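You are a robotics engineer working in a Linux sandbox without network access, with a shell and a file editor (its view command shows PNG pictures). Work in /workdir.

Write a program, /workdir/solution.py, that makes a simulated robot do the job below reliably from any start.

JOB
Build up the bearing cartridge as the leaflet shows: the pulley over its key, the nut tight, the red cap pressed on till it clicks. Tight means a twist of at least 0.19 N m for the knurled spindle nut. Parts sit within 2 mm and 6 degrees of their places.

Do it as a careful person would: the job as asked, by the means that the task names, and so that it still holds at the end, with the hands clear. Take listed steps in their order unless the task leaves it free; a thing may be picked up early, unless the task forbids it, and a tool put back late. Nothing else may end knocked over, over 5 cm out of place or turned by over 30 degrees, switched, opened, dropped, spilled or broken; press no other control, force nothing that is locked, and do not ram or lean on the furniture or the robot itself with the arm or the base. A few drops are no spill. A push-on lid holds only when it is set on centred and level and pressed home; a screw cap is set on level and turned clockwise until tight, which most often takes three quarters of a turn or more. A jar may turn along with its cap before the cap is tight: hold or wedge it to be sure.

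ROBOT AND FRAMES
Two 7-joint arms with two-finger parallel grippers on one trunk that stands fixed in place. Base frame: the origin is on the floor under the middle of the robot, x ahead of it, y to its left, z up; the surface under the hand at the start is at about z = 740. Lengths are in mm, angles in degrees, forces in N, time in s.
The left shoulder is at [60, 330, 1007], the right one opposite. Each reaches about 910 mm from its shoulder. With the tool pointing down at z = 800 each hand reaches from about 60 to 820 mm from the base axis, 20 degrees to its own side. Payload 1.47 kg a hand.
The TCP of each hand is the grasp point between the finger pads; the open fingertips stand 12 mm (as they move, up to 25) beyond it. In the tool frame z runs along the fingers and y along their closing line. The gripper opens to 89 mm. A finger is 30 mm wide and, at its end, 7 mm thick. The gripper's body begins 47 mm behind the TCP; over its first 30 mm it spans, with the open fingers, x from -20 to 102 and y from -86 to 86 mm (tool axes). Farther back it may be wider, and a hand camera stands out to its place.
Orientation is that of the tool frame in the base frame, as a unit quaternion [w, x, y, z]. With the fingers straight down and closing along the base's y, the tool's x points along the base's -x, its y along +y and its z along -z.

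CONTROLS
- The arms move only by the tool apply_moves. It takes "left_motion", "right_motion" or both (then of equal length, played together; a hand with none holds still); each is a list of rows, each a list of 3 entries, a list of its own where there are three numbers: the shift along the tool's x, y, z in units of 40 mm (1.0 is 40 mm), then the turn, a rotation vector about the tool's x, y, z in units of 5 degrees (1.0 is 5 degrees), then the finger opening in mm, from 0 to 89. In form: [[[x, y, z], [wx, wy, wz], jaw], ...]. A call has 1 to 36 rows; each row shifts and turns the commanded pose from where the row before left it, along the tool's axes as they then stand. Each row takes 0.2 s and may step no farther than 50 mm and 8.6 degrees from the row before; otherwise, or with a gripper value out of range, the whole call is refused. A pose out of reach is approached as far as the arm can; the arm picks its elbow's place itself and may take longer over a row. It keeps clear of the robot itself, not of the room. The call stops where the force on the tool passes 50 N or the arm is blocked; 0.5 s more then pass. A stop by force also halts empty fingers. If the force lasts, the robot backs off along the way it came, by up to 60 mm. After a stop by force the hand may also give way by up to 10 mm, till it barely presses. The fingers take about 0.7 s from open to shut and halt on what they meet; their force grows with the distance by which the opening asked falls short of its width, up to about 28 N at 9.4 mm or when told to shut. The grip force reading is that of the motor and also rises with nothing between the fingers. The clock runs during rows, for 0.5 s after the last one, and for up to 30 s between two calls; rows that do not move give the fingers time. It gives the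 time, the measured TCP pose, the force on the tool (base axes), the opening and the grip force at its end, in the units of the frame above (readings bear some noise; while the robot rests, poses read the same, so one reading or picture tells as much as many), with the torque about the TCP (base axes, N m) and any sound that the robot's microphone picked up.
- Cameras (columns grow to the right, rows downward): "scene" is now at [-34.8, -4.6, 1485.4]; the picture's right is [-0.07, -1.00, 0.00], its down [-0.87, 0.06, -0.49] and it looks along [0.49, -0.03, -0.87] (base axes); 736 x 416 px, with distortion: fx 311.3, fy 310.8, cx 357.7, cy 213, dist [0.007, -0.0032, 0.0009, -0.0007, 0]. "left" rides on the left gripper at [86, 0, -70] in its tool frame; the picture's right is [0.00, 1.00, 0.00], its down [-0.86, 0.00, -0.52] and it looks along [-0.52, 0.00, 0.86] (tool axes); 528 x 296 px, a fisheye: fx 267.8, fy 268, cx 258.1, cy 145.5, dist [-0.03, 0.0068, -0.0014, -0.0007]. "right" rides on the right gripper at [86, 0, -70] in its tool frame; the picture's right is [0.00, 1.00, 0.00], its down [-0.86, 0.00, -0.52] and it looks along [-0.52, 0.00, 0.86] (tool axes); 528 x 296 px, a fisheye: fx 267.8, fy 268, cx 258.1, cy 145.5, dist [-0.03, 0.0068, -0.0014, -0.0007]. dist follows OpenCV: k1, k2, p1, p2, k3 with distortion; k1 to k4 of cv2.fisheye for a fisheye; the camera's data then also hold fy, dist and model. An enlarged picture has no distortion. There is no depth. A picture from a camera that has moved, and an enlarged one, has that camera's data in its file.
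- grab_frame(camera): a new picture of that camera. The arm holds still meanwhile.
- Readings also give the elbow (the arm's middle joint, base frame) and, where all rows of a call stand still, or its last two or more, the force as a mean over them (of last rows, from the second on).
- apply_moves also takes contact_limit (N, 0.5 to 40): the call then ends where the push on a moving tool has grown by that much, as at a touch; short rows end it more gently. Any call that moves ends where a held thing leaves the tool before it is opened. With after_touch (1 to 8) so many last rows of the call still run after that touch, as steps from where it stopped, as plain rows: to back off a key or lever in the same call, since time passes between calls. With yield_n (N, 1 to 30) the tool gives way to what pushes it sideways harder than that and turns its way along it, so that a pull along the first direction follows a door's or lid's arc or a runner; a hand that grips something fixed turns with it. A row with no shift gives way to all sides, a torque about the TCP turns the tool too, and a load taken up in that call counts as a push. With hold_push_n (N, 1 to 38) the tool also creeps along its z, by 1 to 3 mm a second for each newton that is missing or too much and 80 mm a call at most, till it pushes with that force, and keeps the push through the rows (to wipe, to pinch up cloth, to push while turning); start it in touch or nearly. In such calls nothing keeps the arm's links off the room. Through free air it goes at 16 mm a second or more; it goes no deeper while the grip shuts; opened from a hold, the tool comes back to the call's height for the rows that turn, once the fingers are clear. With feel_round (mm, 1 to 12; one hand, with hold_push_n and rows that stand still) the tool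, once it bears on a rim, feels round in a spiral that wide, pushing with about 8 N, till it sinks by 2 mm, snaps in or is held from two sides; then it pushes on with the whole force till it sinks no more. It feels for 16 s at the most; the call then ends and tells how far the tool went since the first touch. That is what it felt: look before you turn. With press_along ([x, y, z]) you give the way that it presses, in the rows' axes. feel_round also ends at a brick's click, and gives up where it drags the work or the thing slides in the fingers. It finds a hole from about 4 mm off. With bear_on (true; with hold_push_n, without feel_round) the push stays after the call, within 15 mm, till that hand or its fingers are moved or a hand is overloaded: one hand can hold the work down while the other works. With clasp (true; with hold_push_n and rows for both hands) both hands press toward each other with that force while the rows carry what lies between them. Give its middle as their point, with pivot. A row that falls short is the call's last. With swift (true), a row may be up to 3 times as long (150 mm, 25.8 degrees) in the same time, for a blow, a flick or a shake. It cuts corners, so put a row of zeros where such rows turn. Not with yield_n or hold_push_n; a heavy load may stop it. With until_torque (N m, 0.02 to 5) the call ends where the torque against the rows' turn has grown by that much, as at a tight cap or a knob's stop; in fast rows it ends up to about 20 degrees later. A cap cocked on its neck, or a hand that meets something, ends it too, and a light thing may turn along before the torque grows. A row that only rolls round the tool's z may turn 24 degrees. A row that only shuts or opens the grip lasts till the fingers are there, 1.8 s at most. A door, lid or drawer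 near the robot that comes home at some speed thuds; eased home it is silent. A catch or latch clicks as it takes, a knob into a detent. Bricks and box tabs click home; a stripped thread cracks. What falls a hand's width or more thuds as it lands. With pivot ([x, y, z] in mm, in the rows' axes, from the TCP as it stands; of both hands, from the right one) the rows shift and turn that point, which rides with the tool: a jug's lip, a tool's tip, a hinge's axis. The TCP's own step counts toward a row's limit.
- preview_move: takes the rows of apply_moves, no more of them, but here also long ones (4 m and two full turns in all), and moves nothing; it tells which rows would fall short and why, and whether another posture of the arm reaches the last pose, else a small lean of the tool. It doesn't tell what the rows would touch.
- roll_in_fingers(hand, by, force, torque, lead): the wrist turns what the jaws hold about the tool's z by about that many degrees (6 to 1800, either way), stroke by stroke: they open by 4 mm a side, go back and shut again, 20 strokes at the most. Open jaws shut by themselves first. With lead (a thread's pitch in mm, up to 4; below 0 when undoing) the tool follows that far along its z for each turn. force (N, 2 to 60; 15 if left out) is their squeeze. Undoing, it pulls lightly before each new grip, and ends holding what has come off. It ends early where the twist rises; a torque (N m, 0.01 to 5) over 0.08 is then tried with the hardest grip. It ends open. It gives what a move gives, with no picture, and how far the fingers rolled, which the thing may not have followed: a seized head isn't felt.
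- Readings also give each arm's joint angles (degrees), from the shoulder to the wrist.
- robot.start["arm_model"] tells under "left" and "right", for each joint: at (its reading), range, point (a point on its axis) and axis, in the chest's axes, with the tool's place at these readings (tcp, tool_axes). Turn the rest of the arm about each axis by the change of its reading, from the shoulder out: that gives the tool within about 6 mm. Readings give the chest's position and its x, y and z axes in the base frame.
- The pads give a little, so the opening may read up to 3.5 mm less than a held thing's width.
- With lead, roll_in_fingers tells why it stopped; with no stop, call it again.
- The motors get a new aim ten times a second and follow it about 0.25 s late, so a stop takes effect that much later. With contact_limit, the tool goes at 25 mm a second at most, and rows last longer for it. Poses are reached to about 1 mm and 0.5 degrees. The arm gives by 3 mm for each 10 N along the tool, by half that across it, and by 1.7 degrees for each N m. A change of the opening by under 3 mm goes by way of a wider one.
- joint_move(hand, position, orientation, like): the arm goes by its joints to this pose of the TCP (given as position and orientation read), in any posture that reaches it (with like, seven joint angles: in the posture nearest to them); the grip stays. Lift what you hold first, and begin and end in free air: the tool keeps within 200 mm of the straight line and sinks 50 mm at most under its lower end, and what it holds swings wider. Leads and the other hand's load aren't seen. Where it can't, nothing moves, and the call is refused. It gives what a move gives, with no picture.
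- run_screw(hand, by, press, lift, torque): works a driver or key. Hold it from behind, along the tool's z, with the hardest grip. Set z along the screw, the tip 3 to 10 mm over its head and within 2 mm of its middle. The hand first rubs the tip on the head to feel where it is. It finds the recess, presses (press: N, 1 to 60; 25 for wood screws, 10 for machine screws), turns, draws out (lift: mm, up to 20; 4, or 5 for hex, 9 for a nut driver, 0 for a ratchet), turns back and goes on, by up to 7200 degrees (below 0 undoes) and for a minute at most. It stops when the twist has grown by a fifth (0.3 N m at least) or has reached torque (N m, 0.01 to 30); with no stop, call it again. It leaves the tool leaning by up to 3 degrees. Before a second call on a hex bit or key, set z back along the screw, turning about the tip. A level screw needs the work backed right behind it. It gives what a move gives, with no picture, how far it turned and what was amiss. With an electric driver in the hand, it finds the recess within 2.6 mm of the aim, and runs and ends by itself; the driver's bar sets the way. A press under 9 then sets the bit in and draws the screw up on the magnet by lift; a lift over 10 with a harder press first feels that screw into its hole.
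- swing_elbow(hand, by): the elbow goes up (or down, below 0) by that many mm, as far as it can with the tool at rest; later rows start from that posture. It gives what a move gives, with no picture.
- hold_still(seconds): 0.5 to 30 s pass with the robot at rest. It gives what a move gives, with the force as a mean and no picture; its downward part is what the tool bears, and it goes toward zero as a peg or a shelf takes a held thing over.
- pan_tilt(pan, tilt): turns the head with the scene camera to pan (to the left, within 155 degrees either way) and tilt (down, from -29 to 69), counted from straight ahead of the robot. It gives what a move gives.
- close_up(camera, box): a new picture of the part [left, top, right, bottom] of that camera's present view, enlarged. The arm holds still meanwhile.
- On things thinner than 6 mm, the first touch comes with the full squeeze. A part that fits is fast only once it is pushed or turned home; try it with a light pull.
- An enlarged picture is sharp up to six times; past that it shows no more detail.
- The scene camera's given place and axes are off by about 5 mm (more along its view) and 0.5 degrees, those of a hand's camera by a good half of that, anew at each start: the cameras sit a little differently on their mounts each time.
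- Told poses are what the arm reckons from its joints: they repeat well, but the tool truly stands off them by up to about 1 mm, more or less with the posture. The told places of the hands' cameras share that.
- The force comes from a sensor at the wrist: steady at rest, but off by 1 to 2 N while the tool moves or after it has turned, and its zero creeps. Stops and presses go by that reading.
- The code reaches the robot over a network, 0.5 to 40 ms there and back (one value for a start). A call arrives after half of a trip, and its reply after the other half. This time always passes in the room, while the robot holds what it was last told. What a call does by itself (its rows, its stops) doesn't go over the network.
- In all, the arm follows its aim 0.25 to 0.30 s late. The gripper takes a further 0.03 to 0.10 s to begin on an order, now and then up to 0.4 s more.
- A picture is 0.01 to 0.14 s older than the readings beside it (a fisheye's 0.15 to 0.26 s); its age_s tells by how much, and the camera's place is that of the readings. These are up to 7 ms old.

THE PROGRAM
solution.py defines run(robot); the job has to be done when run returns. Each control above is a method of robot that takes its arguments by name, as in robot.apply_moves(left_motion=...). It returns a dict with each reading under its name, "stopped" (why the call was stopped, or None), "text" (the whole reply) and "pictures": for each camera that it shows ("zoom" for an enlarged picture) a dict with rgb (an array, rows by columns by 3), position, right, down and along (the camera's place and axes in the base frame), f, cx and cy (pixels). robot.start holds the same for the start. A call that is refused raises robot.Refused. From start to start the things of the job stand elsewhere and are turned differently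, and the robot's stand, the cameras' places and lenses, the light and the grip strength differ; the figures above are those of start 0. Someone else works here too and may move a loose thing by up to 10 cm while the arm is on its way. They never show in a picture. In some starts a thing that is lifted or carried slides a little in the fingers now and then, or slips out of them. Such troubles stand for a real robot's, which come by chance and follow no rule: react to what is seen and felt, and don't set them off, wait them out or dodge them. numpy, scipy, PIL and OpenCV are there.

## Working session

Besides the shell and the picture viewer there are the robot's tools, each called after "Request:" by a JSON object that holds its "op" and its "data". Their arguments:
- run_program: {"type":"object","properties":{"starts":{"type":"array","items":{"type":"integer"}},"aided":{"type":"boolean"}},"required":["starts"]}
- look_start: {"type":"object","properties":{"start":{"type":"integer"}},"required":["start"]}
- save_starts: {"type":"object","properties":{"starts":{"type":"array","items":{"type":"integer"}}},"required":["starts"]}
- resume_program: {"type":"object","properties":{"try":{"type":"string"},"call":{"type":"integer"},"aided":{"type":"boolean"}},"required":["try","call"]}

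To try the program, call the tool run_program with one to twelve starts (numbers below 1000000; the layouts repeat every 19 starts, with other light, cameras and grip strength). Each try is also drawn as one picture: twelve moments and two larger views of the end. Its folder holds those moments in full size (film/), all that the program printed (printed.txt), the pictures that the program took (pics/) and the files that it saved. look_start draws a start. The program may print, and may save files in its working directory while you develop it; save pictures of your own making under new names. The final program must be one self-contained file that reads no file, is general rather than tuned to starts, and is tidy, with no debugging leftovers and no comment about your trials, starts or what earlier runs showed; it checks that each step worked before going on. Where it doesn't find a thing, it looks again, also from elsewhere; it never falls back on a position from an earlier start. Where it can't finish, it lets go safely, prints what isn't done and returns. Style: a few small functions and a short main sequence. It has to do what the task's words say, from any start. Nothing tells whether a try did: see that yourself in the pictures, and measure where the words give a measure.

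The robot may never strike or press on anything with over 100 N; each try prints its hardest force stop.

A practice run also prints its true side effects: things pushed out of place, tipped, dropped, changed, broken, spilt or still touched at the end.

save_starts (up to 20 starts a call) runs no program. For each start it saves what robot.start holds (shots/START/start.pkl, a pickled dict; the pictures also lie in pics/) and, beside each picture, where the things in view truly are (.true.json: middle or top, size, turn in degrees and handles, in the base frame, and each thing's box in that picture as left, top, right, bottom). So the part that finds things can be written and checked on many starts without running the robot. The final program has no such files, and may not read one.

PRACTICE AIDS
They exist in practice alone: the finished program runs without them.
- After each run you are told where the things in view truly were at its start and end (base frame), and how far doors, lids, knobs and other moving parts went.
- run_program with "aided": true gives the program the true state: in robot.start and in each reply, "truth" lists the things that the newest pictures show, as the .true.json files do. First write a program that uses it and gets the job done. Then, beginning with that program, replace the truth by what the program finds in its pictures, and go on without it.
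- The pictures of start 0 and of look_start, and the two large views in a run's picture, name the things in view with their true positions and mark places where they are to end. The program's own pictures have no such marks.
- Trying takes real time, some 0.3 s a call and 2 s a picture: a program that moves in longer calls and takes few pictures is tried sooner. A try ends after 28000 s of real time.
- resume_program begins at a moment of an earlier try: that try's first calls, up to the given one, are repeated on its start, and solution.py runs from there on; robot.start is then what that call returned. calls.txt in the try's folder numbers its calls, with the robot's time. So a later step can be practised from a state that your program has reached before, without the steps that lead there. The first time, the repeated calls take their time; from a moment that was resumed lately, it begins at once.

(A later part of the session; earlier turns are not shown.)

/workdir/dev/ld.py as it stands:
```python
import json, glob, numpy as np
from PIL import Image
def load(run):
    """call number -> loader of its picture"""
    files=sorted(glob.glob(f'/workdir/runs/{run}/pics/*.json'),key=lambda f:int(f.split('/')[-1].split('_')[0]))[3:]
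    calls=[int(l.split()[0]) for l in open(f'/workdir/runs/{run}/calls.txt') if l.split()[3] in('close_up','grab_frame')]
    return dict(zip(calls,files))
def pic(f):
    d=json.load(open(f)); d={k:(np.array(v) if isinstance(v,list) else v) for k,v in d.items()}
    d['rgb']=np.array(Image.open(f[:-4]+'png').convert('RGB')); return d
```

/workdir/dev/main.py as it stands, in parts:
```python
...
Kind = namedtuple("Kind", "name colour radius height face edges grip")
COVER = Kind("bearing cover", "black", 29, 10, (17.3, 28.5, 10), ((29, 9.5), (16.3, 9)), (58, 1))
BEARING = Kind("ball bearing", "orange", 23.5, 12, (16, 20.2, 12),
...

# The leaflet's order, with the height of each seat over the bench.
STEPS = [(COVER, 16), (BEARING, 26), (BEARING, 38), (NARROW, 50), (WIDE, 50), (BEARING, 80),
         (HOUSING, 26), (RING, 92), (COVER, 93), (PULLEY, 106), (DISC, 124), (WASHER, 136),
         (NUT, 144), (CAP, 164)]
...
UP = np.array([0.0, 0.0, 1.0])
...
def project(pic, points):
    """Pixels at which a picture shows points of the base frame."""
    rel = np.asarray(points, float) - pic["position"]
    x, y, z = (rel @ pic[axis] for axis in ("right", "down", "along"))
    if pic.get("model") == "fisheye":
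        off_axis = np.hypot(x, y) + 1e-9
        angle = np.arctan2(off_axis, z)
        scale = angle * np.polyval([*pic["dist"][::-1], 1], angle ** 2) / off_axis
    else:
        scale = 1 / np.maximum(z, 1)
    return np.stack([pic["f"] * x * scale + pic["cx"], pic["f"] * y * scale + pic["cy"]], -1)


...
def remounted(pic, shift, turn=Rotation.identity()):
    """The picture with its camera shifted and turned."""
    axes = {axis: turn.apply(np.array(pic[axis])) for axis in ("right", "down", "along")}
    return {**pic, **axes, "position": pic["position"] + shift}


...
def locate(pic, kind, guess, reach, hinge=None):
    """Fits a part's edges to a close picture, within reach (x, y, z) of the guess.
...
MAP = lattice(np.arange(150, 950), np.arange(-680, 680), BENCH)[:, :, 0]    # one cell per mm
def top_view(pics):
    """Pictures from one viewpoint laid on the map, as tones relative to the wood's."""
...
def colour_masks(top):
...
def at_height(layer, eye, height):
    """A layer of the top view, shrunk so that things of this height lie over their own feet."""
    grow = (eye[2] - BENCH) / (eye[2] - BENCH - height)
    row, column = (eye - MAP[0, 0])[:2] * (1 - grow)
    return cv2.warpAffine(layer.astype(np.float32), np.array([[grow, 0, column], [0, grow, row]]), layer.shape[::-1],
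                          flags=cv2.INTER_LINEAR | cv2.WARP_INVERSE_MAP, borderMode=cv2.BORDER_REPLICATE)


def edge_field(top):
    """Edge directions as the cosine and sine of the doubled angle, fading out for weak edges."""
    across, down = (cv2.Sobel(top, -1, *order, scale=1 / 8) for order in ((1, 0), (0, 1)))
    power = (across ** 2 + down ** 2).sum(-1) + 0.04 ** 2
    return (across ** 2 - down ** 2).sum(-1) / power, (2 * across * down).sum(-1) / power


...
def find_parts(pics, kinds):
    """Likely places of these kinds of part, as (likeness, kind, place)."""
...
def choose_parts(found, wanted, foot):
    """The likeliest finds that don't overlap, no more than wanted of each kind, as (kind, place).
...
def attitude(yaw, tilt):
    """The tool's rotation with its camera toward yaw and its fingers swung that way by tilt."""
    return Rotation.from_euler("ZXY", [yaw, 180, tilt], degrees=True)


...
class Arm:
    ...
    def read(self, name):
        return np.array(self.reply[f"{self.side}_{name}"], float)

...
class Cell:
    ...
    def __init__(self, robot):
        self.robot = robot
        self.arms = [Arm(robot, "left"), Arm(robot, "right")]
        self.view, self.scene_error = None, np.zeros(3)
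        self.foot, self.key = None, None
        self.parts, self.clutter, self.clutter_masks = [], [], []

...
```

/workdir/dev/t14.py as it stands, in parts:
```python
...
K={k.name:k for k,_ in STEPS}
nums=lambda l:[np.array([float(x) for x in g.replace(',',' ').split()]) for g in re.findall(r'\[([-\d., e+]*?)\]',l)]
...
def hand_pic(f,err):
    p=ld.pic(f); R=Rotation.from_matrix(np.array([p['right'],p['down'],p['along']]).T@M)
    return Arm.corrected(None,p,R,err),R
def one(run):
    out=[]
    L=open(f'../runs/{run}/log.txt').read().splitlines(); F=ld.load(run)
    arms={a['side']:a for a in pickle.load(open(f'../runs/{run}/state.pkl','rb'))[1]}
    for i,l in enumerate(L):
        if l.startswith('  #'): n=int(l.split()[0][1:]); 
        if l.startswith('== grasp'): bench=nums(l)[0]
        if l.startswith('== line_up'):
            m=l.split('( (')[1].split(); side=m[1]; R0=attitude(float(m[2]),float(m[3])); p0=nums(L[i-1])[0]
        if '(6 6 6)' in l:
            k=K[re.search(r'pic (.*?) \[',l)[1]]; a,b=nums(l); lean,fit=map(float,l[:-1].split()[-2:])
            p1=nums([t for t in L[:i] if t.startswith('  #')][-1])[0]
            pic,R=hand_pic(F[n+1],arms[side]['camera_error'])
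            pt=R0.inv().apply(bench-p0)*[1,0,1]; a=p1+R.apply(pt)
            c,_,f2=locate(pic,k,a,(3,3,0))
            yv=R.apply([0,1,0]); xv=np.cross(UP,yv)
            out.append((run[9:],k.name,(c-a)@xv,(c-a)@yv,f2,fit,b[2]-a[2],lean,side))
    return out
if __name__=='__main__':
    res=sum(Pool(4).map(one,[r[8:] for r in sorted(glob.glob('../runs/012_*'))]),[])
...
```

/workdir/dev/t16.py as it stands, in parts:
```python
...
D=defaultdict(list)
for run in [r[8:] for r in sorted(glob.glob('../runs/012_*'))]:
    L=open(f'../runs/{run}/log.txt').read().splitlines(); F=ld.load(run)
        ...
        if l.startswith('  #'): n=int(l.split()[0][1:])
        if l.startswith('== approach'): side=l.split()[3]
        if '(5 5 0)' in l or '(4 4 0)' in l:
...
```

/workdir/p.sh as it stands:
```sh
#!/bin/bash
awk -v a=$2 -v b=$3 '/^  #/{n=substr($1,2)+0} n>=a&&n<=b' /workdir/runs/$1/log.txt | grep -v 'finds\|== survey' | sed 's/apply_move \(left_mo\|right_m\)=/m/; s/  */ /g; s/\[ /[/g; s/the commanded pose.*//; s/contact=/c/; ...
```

View /tmp/a.png

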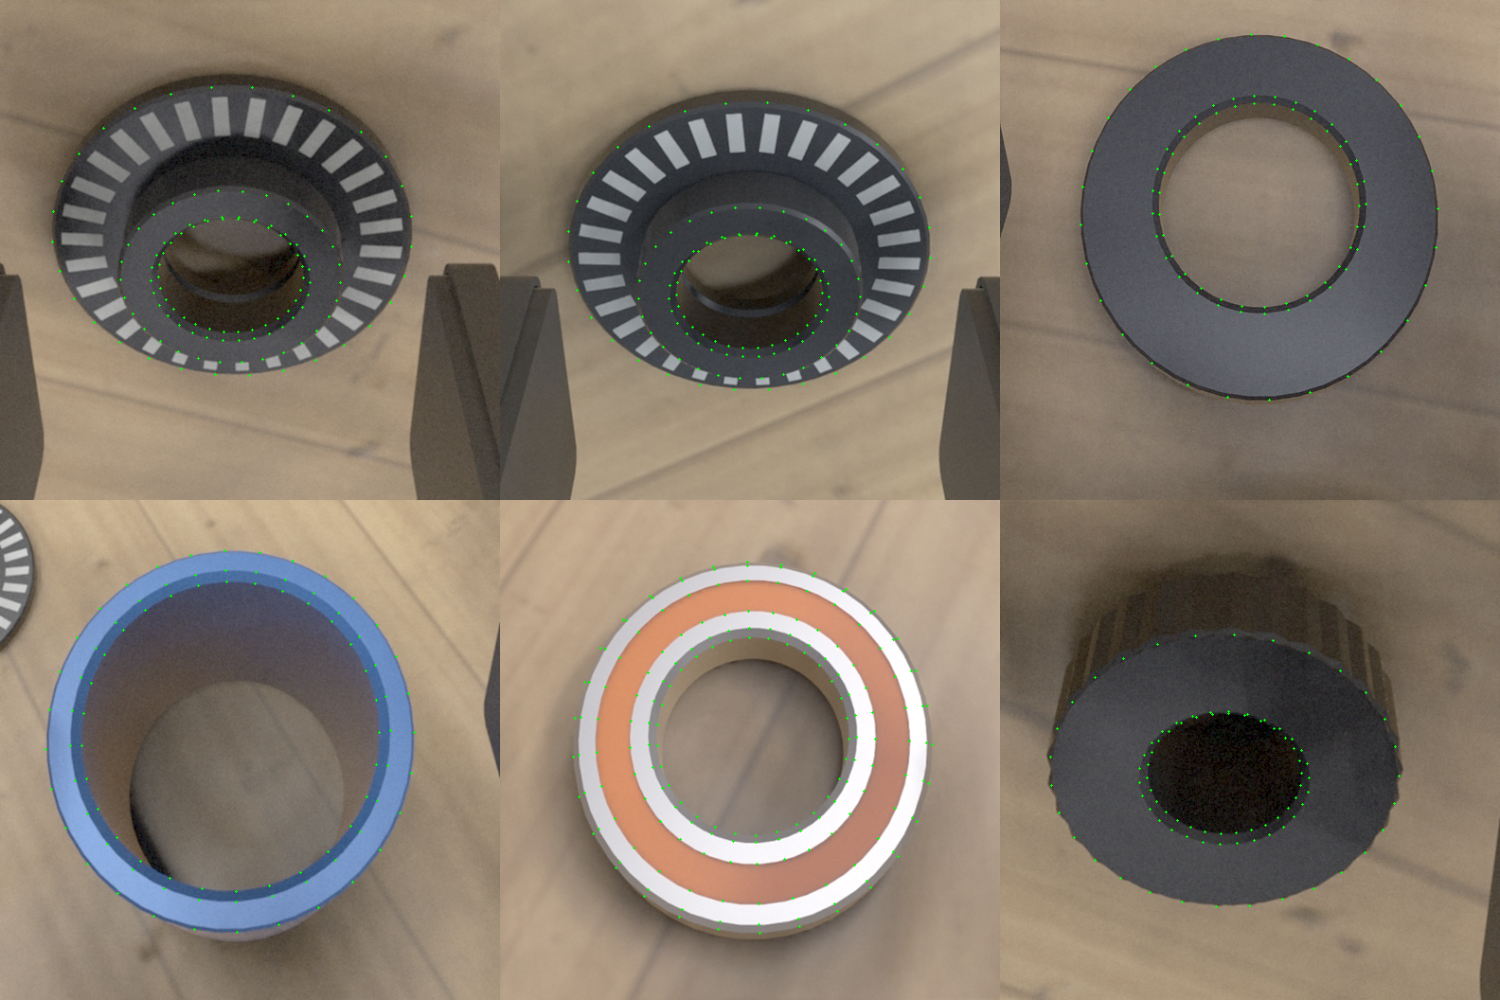

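```bash
cd /workdir/dev && cp main.py main_012.py && python3 - <<'E'
s=open('main.py').read()
a=s.index('COVER = Kind'); b=s.index("# The leaflet's order")
s=s[:a]+'''COVER = Kind("bearing cover", "black", 29, 10, (17.3, 28.8, 10), ((16.3, 9),), (58, 1))
BEARING = Kind("ball bearing", "orange", 23.5, 12, (16, 20.4, 12), ((22.7, 12), (13.6, 12), (12.6, 11)), (47, 1))
NARROW = Kind("narrow spacer", "steel", 16, 30, (13.4, 15.5, 30), ((16, 29.5), (12.6, 29.2)), (32, 12))
WIDE = Kind("wide spacer", "steel", 23, 30, (17.5, 22.5, 30), ((23, 29.5), (16.3, 28.8)), (46, 12))
HOUSING = Kind("spindle housing", "blue", 29, 67, (25.1, 28.8, 67), ((23.6, 65.5),), (58, 45))
RING = Kind("brass ring", "brass", 16, 14, (13.4, 15.5, 14), ((16, 13.5), (12.6, 13.2)), (32, 2))
PULLEY = Kind("toothed pulley", "steel", 27, 18, (10.6, 27, 18), ((9.6, 17),), (52.5, 3.5))
DISC = Kind("encoder disc", "black", 25, 12, (10.5, 14.5, 12), ((20.5, 4), (24.9, 3.7), (9.6, 11.2)), (30, 5.5))
WASHER = Kind("thrust washer", "steel", 17, 8, (9, 16.5, 8), ((17, 7.5), (8.2, 7.2)), (34, 1))
NUT = Kind("spindle nut", "black", 19, 17, (9, 18.3, 17), ((8.2, 16.2),), (38, 4))
CAP = Kind("end cap", "red", 11, 20, (0, 10.2, 20), ((11, 19.2),), (22, 4))
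FLANGE = Kind("spindle", "steel", 48, 16, (0, 47.6, 16), (), None)
TIP = Kind("spindle tip", "steel", 6, 176, (0, 4.8, 176), ((6, 174.7),), None)

'''+s[b:]
open('main.py','w').write(s)
E
cat t5.py; OMP_NUM_THREADS=1 python3 t14.py | tail -7; python3 - <<'E'
import pickle,numpy as np
res=pickle.load(open('/tmp/t14.pkl','rb'))
for k in dict.fromkeys(r[1] for r in res): print(k,' '.join(f'{r[6]:.0f}' for r in res if r[1]==k))
E
```

```text
import pickle, time, json, sys
from main import *
import main
from PIL import Image
np.set_printoptions(precision=1,suppress=True,linewidth=200)
ims=[]
for f in ['007_start2','007_start6','007_start12','009_start3']:
    d=pickle.load(open(f'../runs/{f}/survey.pkl','rb')); pics=d['zooms']
    t=time.time()
    fl=find_parts(pics,[FLANGE]); print(f,[(round(float(a),2),c[:2]) for a,b,c in fl])
    wanted=[k for k,_ in STEPS]
    found=find_parts(pics,set(wanted)); foot=max(fl,key=lambda x:x[0])[2]
    parts=choose_parts(found,wanted,foot)
    print('  ',len(parts),[(b.name.split()[-1][:4],round(float(a),2)) for a,b,c in found if any(c is p for _,p in parts)])
    print('   other',[(b.name,round(float(a),2),c[:2]) for a,b,c in found if not any(np.linalg.norm(c-p)<20 for _,p in parts)])
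    cl=find_clutter(pics,parts,foot); print('  ',len(cl),time.time()-t)
    im=np.clip(np.exp(top_view(pics))*[185,145,100]-20,0,255).astype(np.uint8)
    for x,y,r,h in cl: cv2.circle(im,(int(y+680),int(x-150)),3,(255,0,0) if h>100 else (255,255,0),-1)
    for k,p in parts: cv2.circle(im,(int(p[1]+680),int(p[0]-150)),int(k.radius),(0,255,0),2)
    ims.append(cv2.resize(im[::-1,::-1],None,fx=.6,fy=.6,interpolation=cv2.INTER_AREA))
Image.fromarray(np.vstack([np.hstack(ims[:2]),np.hstack(ims[2:])])).save('/tmp/m.png')
spindle housing 0l:-0.7,-0.8 1r:-0.0,0.3 13r:-0.0,0.2 15r:0.0,0.1 2l:-0.3,0.4 5r:-0.0,-0.3(+0.05 dz-0.5) 8l:0.0,1.0
brass ring 0r:-0.1,-0.5 1l:0.5,0.5 13l:0.1,0.0 15r:-0.3,0.1 2l:0.2,0.1 5l:0.2,0.1 8r:0.2,0.2
toothed pulley 1l:1.1,0.4 13l:0.0,-0.5 15l:0.1,-0.8 2l:0.0,0.6 5l:-0.7,-0.6(+0.03 dz0.6) 8r:4.8,1.1(+0.22 dz-6.8)
encoder disc 1r:0.1,0.0 13r:0.3,-0.3 15r:0.1,0.3 2l:-0.2,1.2 5l:0.5,-0.5 8r:0.2,-0.1
thrust washer 1r:-0.1,-0.1 13r:2.1,-0.2(+0.06 dz-2.3) 15r:0.2,-0.3 8l:-0.6,0.0
spindle nut 1r:-0.2,0.2 13l:0.4,-0.4 2l:0.2,0.8 5r:0.0,-0.2 8r:-0.3,0.1
end cap 1l:0.4,0.5 13r:-0.2,-0.3 13l:0.3,-0.9 2l:1.1,0.9 5l:0.6,-0.3 8r:0.2,-0.4
bearing cover -1 -1 -2 -1 -1 -1 -4 -1 -1 -1 -0 -1 -2 -5 -1
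ball bearing -0 -0 0 -1 -0 -1 0 -0 -1 -0 -1 -1 -0 -0 -1 -0 -0 0 -4 -1 0 -1
narrow spacer -1 -1 -1 -1 -1 -1 -1 -1
wide spacer -1 -1 -2 -1 -0 0 -1 -2
spindle housing 0 -0 -0 -0 -0 -0 0
brass ring -0 -2 -1 -0 -2 1 -0
toothed pulley -0 -1 -1 0 1 -7
encoder disc -0 -1 1 0 1 -1
thrust washer -2 -2 -1 -0
spindle nut -0 -0 -0 -0 0
end cap -3 -3 1 -3 3 -3
```

```bash
cd /workdir/dev && cat > t18.py <<'E'
from t14 import *
import sys
def first_survey(run):
    L=open(f'../runs/{run}/log.txt').read().splitlines(); F=ld.load(run)
    c=pickle.load(open(f'../runs/{run}/state.pkl','rb'))[0]
    n=int([l for l in L if l.startswith('== survey')][0].split()[5])
    truth={}
    for l in L:
        if l.startswith('== approach'): break
        if 'truth' in l: truth[tuple(nums(l)[0])]=l.split('truth ')[1].split(' [')[0]
    return [remounted(ld.pic(F[n+i]),c['scene_error']) for i in (1,2,3,4)],c['foot'],truth
def one(run):
    pics,foot,truth=first_survey(run); wanted=[k for k,_ in STEPS]
    found=find_parts(pics,set(wanted)); parts=choose_parts(found,wanted,foot)
    def what(p):
        t=min(truth,key=lambda t:np.linalg.norm((t-p)[:2])); return truth[t] if np.linalg.norm((t-p)[:2])<8 else '?'
    ok=lambda k,p:what(p).split()[-1]==k.name.split()[-1] and (k.name.split()[0] in what(p))
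    return f'{run} {len(parts)} '+' '.join(f"{k.name.replace(' spacer','').split()[-1][:4]}{v:.2f}" for v,k,p in sorted(found,key=lambda f:wanted.index(f[1])) if ok(k,p))+' | '+' '.join(f"{k.name.replace(' spacer','').split()[-1][:4]}{v:.2f}={what(p).split()[-1]}" for v,k,p in found if not ok(k,p) and v>.36)
if __name__=='__main__':
    print('\n'.join(Pool(2).map(one,[r[8:] for r in sorted(glob.glob('../runs/'+sys.argv[1]))])))
E
OMP_NUM_THREADS=1 python3 t18.py '012_*'
```

```text
012_start0 14 cove0.90 cove0.85 bear0.85 bear0.81 bear0.83 narr0.87 wide0.82 hous0.95 ring0.78 pull0.81 disc0.71 wash0.95 nut0.77 cap0.86 | narr0.58=? narr0.50=? narr0.55=?
012_start1 13 cove0.80 cove0.80 bear0.84 bear0.87 bear0.88 narr0.80 wide0.76 hous0.85 pull0.84 disc0.48 wash0.95 nut0.76 cap0.86 | narr0.54=? narr0.64=? narr0.66=? pull0.37=?
012_start13 14 cove0.81 cove0.80 bear0.89 bear0.77 bear0.83 narr0.91 wide0.77 hous0.78 ring0.72 pull0.72 disc0.55 wash0.85 nut0.75 cap0.62 | narr0.39=? narr0.52=? narr0.42=? narr0.49=? nut0.36=? pull0.41=?
012_start15 13 cove0.79 bear0.87 bear0.83 bear0.86 narr0.79 wide0.71 hous0.88 ring0.78 pull0.77 disc0.47 wash0.84 nut0.70 cap0.85 | narr0.82=? narr0.54=? narr0.78=? nut0.39=?
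012_start2 14 cove0.81 cove0.80 bear0.83 bear0.81 bear0.83 narr0.80 wide0.75 hous0.92 ring0.80 pull0.85 disc0.53 wash0.81 nut0.72 cap0.83 | narr0.66=? narr0.55=? narr0.56=? disc0.36=? nut0.41=?
012_start5 13 cove0.82 cove0.83 bear0.91 bear0.80 bear0.88 narr0.79 wide0.81 hous0.88 ring0.78 pull0.78 disc0.58 wash0.91 nut0.81 | narr0.92=? narr0.55=? narr0.82=? pull0.37=?
012_start6 14 cove0.84 cove0.81 bear0.89 bear0.80 bear0.77 narr0.90 wide0.75 hous0.83 ring0.71 pull0.82 disc0.52 wash0.81 nut0.76 cap0.81 | wide0.37=? wide0.37=? narr0.96=bearing narr0.41=? narr0.54=? narr0.48=? disc0.38=? nut0.54=disc pull0.42=?
012_start8 14 cove0.79 cove0.86 bear0.94 bear0.92 bear0.83 narr0.93 wide0.82 hous0.94 ring0.79 pull0.79 disc0.57 wash0.85 nut0.77 cap0.87 | narr0.40=? narr0.96=? narr0.87=? narr0.57=? nut0.38=disc pull0.37=?
```

```bash
cd /workdir/dev && cat > t19.py <<'E'
from t18 import *
for run in [r[8:] for r in sorted(glob.glob('../runs/012_*'))]:
    pics,foot,truth=first_survey(run); top=top_view(pics); field=edge_field(top); masks=colour_masks(top); eye=pics[0]['position']
    v,k,p=max(find_parts(pics,[DISC]),key=lambda f:f[0]); i,j=(p-MAP[0,0])[:2].astype(int)
    down, across = np.mgrid[-58:59, -58:59]; radius, angle = np.hypot(across, down), 2 * np.arctan2(down, across)
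    def mean(layer, inner, outer, height, weight=1):
        band = (radius >= inner) & (radius <= outer)
        return (at_height(layer, eye, height)[i-58:i+59,j-58:j+59]*band*weight).sum()/band.sum()
    rim=lambda r,h:sum(mean(layer, r - 0.8, r + 0.8, h, wave(angle)) for layer, wave in zip(field, (np.cos, np.sin)))
    print(run,f'{v:.2f}',' '.join(f'{r},{h}:{rim(r,h):.2f}' for r,h in ((9.6,11),(10.5,12),(14.5,12),(15,12),(20.5,4),(21.5,4),(22,4),(25,4))),f"col {mean(masks['black'],*DISC.face):.2f}")
E
python3 t19.py
```

```text
012_start0 0.71 9.6,11:0.77 10.5,12:0.80 14.5,12:0.71 15,12:0.63 20.5,4:-0.72 21.5,4:-0.71 22,4:-0.60 25,4:0.55 col 1.00
012_start1 0.48 9.6,11:0.56 10.5,12:0.65 14.5,12:0.48 15,12:0.44 20.5,4:-0.51 21.5,4:-0.43 22,4:-0.35 25,4:0.41 col 1.00
012_start13 0.55 9.6,11:0.81 10.5,12:0.78 14.5,12:0.55 15,12:0.45 20.5,4:-0.56 21.5,4:-0.44 22,4:-0.30 25,4:0.64 col 0.95
012_start15 0.47 9.6,11:0.78 10.5,12:0.73 14.5,12:0.47 15,12:0.40 20.5,4:-0.52 21.5,4:-0.65 22,4:-0.61 25,4:0.47 col 0.99
012_start2 0.53 9.6,11:0.76 10.5,12:0.69 14.5,12:0.53 15,12:0.50 20.5,4:-0.54 21.5,4:-0.66 22,4:-0.64 25,4:0.58 col 0.98
012_start5 0.58 9.6,11:0.74 10.5,12:0.81 14.5,12:0.58 15,12:0.53 20.5,4:-0.67 21.5,4:-0.68 22,4:-0.63 25,4:0.49 col 1.00
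012_start6 0.52 9.6,11:0.55 10.5,12:0.58 14.5,12:0.57 15,12:0.57 20.5,4:0.52 21.5,4:0.50 22,4:0.48 25,4:0.29 col 0.83
012_start8 0.57 9.6,11:0.81 10.5,12:0.79 14.5,12:0.58 15,12:0.49 20.5,4:-0.57 21.5,4:-0.61 22,4:-0.55 25,4:0.56 col 1.00
```

```bash
cd /workdir && for r in 012_start8 012_start13 012_start1; do grep -A26 '== screw_on' runs/$r/log.txt | grep 'roll_in\|until\|truth.*\(nut\|pulley\|upright\)' | sed 's/apply_move //; s/  */ /g; s/q\[[^]]*\]//' | cut -c1-330; echo; done
```

```text
 #673 roll_in_fi by=1800 lead=1.5 torque=0.3 t=960 p[440.2 20.2 918.4] F[-0.5 0.1 -0.5] w56.7 g0.1  | stops so far: 6, the hardest at 50 N | fingers rolled: 1050.0 | strokes: 7
 #674 roll_in_fi by=1800 lead=1.5 torque=0.3 t=1022 p[440.9 20.7 915.8] F[-0.8 0. -0.3] w56.7 g0.1  | stops so far: 6, the hardest at 50 N | fingers rolled: 900.0 | strokes: 6
 #675 roll_in_fi by=1800 lead=1.5 torque=0.3 t=1056 p[440.8 19.8 915. ] F[ 0. -0.4 0.2] w56.7 g0.2  STOP the twist at the wrist rose to the torque asked for | stops so far: 6, the hardest at 50 N | fingers rolled: 205.0 | strokes: 4 | stopped: the twist at the wrist rose to the torque asked for
 truth knurled spindle nut [441.0, 20.0, 893.0] -155.0 0
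 #678 right_m=20 until_t=0.25 t=1058 p[440.8 19.8 915.1] F[-0.1 -0.1 -0.1] w37.2 g27.9  STOP the torque grew by the amount asked | right_wrist_torque: [0.02, -0.01, -0.05] | stops so far: 6, the hardest at 50 N | stopped in row 3 (right hand): the torque grew by the amount asked; the commanded pose is now the measured one

 #593 roll_in_fi by=1800 lead=1.5 torque=0.3 t=848 p[490.7 -30.4 917.9] F[-2.2 -1.3 0.9] w56.4 g0.0  | fingers rolled: 1090.0 | strokes: 7
 #594 roll_in_fi by=1800 lead=1.5 torque=0.3 t=910 p[490.3 -30.2 915.4] F[-2.5 -1.5 1.4] w55.6 g0.1  | fingers rolled: 900.0 | strokes: 6
 #595 roll_in_fi by=1800 lead=1.5 torque=0.3 t=935 p[489.5 -30.3 914.9] F[-1.2 -0.9 0.9] w56.0 g0.2  STOP the twist at the wrist rose to the torque asked for | fingers rolled: 133.0 | strokes: 3 | stopped: the twist at the wrist rose to the torque asked for
 truth toothed pulley [491.0, -30.0, 855.0] -91.0 0
 truth knurled spindle nut [491.0, -30.0, 893.0] 82.0 0
 #598 left_mo=20 until_t=0.25 t=937 p[489.5 -30.3 914.9] F[0.2 0. 0.1] w37.6 g27.4  STOP the torque grew by the amount asked | left_wrist_torque: [0.0, 0.02, -0.04] | stopped in row 3 (left hand): the torque grew by the amount asked; the commanded pose is now the measured one

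 #1004 roll_in_fi by=1800 lead=1.5 torque=0.3 t=1396 p[541.3 20.4 916.6] F[-0.1 -0.4 -0.3] w57.0 g0.0  | fingers rolled: 1060.0 | strokes: 7
 #1005 roll_in_fi by=1800 lead=1.5 torque=0.3 t=1457 p[541.4 20.2 912.3] F[-0.1 -0.1 -0.1] w57.0 g0.1  | fingers rolled: 900.0 | strokes: 6
 #1006 roll_in_fi by=1800 lead=1.5 torque=0.3 t=1491 p[542.1 20.8 911.7] F[ 0.5 -0.5 -0.3] w55.7 g0.1  STOP the twist at the wrist rose to the torque asked for | fingers rolled: 183.0 | strokes: 4 | stopped: the twist at the wrist rose to the torque asked for
 truth toothed pulley [542.0, 20.0, 855.0] -92.0 0
 truth knurled spindle nut [542.0, 20.0, 893.0] 116.0 0
 truth upright spindle [542.0, 20.0, 828.0] -93.0 0
 #1009 right_m=20 until_t=0.25 t=1493 p[542.1 20.9 911.8] F[-0.5 0.5 0.2] w37.1 g25.0  STOP the torque grew by the amount asked | right_wrist_torque: [-0.04, -0.1, -0.05] | stopped in row 4 (right hand): the torque grew by the amount asked; the commanded pose is now the measured one
```

```bash
cd /workdir/dev && cat > t20.py <<'E'
from t14 import *
def one(run):
    out=[]
    L=open(f'../runs/{run}/log.txt').read().splitlines(); F=ld.load(run)
    arms={a['side']:a for a in pickle.load(open(f'../runs/{run}/state.pkl','rb'))[1]}
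    for i,l in enumerate(L):
        if l.startswith('  #'): n=int(l.split()[0][1:]); 
        if l.startswith('== grasp'): bench=nums(l)[0]
        if l.startswith('== line_up'):
            m=l.split('( (')[1].split(); side=m[1]; R0=attitude(float(m[2]),float(m[3])); p0=nums(L[i-1])[0]
        if '(6 6 6)' in l:
            k=K[re.search(r'pic (.*?) \[',l)[1]]; lean0=float(l[:-1].split()[-2])
            if k in (COVER,WIDE) or 'tip' not in L[i+1]+L[i+2]: continue
            j=next(j for j in range(i,len(L)) if '> mount' in L[j] or '!! mount' in L[j])
            axis=nums(next(t for t in L[i:] if 'pic spindle tip' in t))[1]
            last=[t for t in L[i:j] if 'contact=' in t]
            if '!!' in L[j] or not last: continue
            pe,fe=nums(last[-1])[:2]
            p1,f1=nums([t for t in L[:i] if t.startswith('  #')][-1])[:2]
            pic,R=hand_pic(F[n+1],arms[side]['camera_error'])
            pt=R0.inv().apply(bench-p0)*[1,0,1]; a=p1+R.apply(pt)
            yv=R.apply([0,1,0]); xv=np.cross(UP,yv)
            A,_,fa=locate(pic,k,a,(3,3,0)); C,lean,fc=locate(pic,k,a,(6,6,6),yv)
            Q=Rotation.from_rotvec(-lean0*(1 if abs(lean0)>3 else .5)*yv,degrees=True)
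            e=[(pe+(fe-f1)*.2+Q.apply(v-p1)-axis) for v in (a,A,C)]
            out.append((run[9:]+side[0],k.name,[v@xv for v in e],[v@yv for v in e],fc-fa,C[2]-a[2],lean))
    return out
if __name__=='__main__':
    res=sum(Pool(2).map(one,[r[8:] for r in sorted(glob.glob('../runs/012_*'))]),[])
    np.set_printoptions(precision=2)
    for k in K:
        r=[r for r in res if r[1]==k and r[4]<.07]
        if r: print(k,len(r),'x mean',np.mean([q[2] for q in r],0),'sd',np.std([q[2] for q in r],0),'y mean',np.mean([q[3] for q in r],0),'sd',np.std([q[3] for q in r],0),'dz',' '.join(f'{q[5]:.0f}' for q in r[:8]))
E
OMP_NUM_THREADS=1 python3 t20.py
```

```text
ball bearing 20 x mean [0.02 0.08 0.19] sd [0.44 0.33 0.33] y mean [-0.16 -0.08 -0.08] sd [0.5  0.38 0.38] dz 0 0 0 -0 -0 -0 0 0
narrow spacer 8 x mean [ 0.27 -0.01  0.72] sd [0.41 0.15 0.56] y mean [-0.06 -0.07 -0.06] sd [0.42 0.43 0.44] dz -0 -1 -1 -1 -2 -1 -1 -1
spindle housing 6 x mean [ 0.08 -0.08  0.84] sd [0.49 0.4  0.65] y mean [-0.16 -0.03 -0.04] sd [0.7  0.19 0.2 ] dz -0 -0 -0 -1 -1 -0
brass ring 6 x mean [-0.12 -0.01  0.29] sd [0.26 0.22 0.35] y mean [-0.25 -0.19 -0.2 ] sd [0.67 0.45 0.45] dz -0 -1 -1 -0 1 -1
toothed pulley 4 x mean [0.51 0.65 0.28] sd [0.79 0.64 0.41] y mean [0.43 0.07 0.09] sd [0.65 0.34 0.33] dz -0 -1 -1 1
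encoder disc 6 x mean [-0.04  0.12  1.15] sd [0.41 0.37 0.46] y mean [0.05 0.15 0.15] sd [0.91 0.64 0.64] dz 1 0 1 0 2 0
thrust washer 4 x mean [ 0.94  1.34 -0.18] sd [1.01 1.22 0.42] y mean [-0.21 -0.36 -0.37] sd [0.6  0.63 0.62] dz -2 -2 -0 -1
spindle nut 5 x mean [0.07 0.11 0.46] sd [0.3  0.4  0.38] y mean [-0.28 -0.17 -0.18] sd [0.41 0.31 0.29] dz 0 -0 0 0 1
end cap 5 x mean [-1.23 -0.69  0.22] sd [0.62 0.53 2.31] y mean [-0.36 -0.39 -0.36] sd [0.68 0.13 0.15] dz -0 2 -0 3 -2
```

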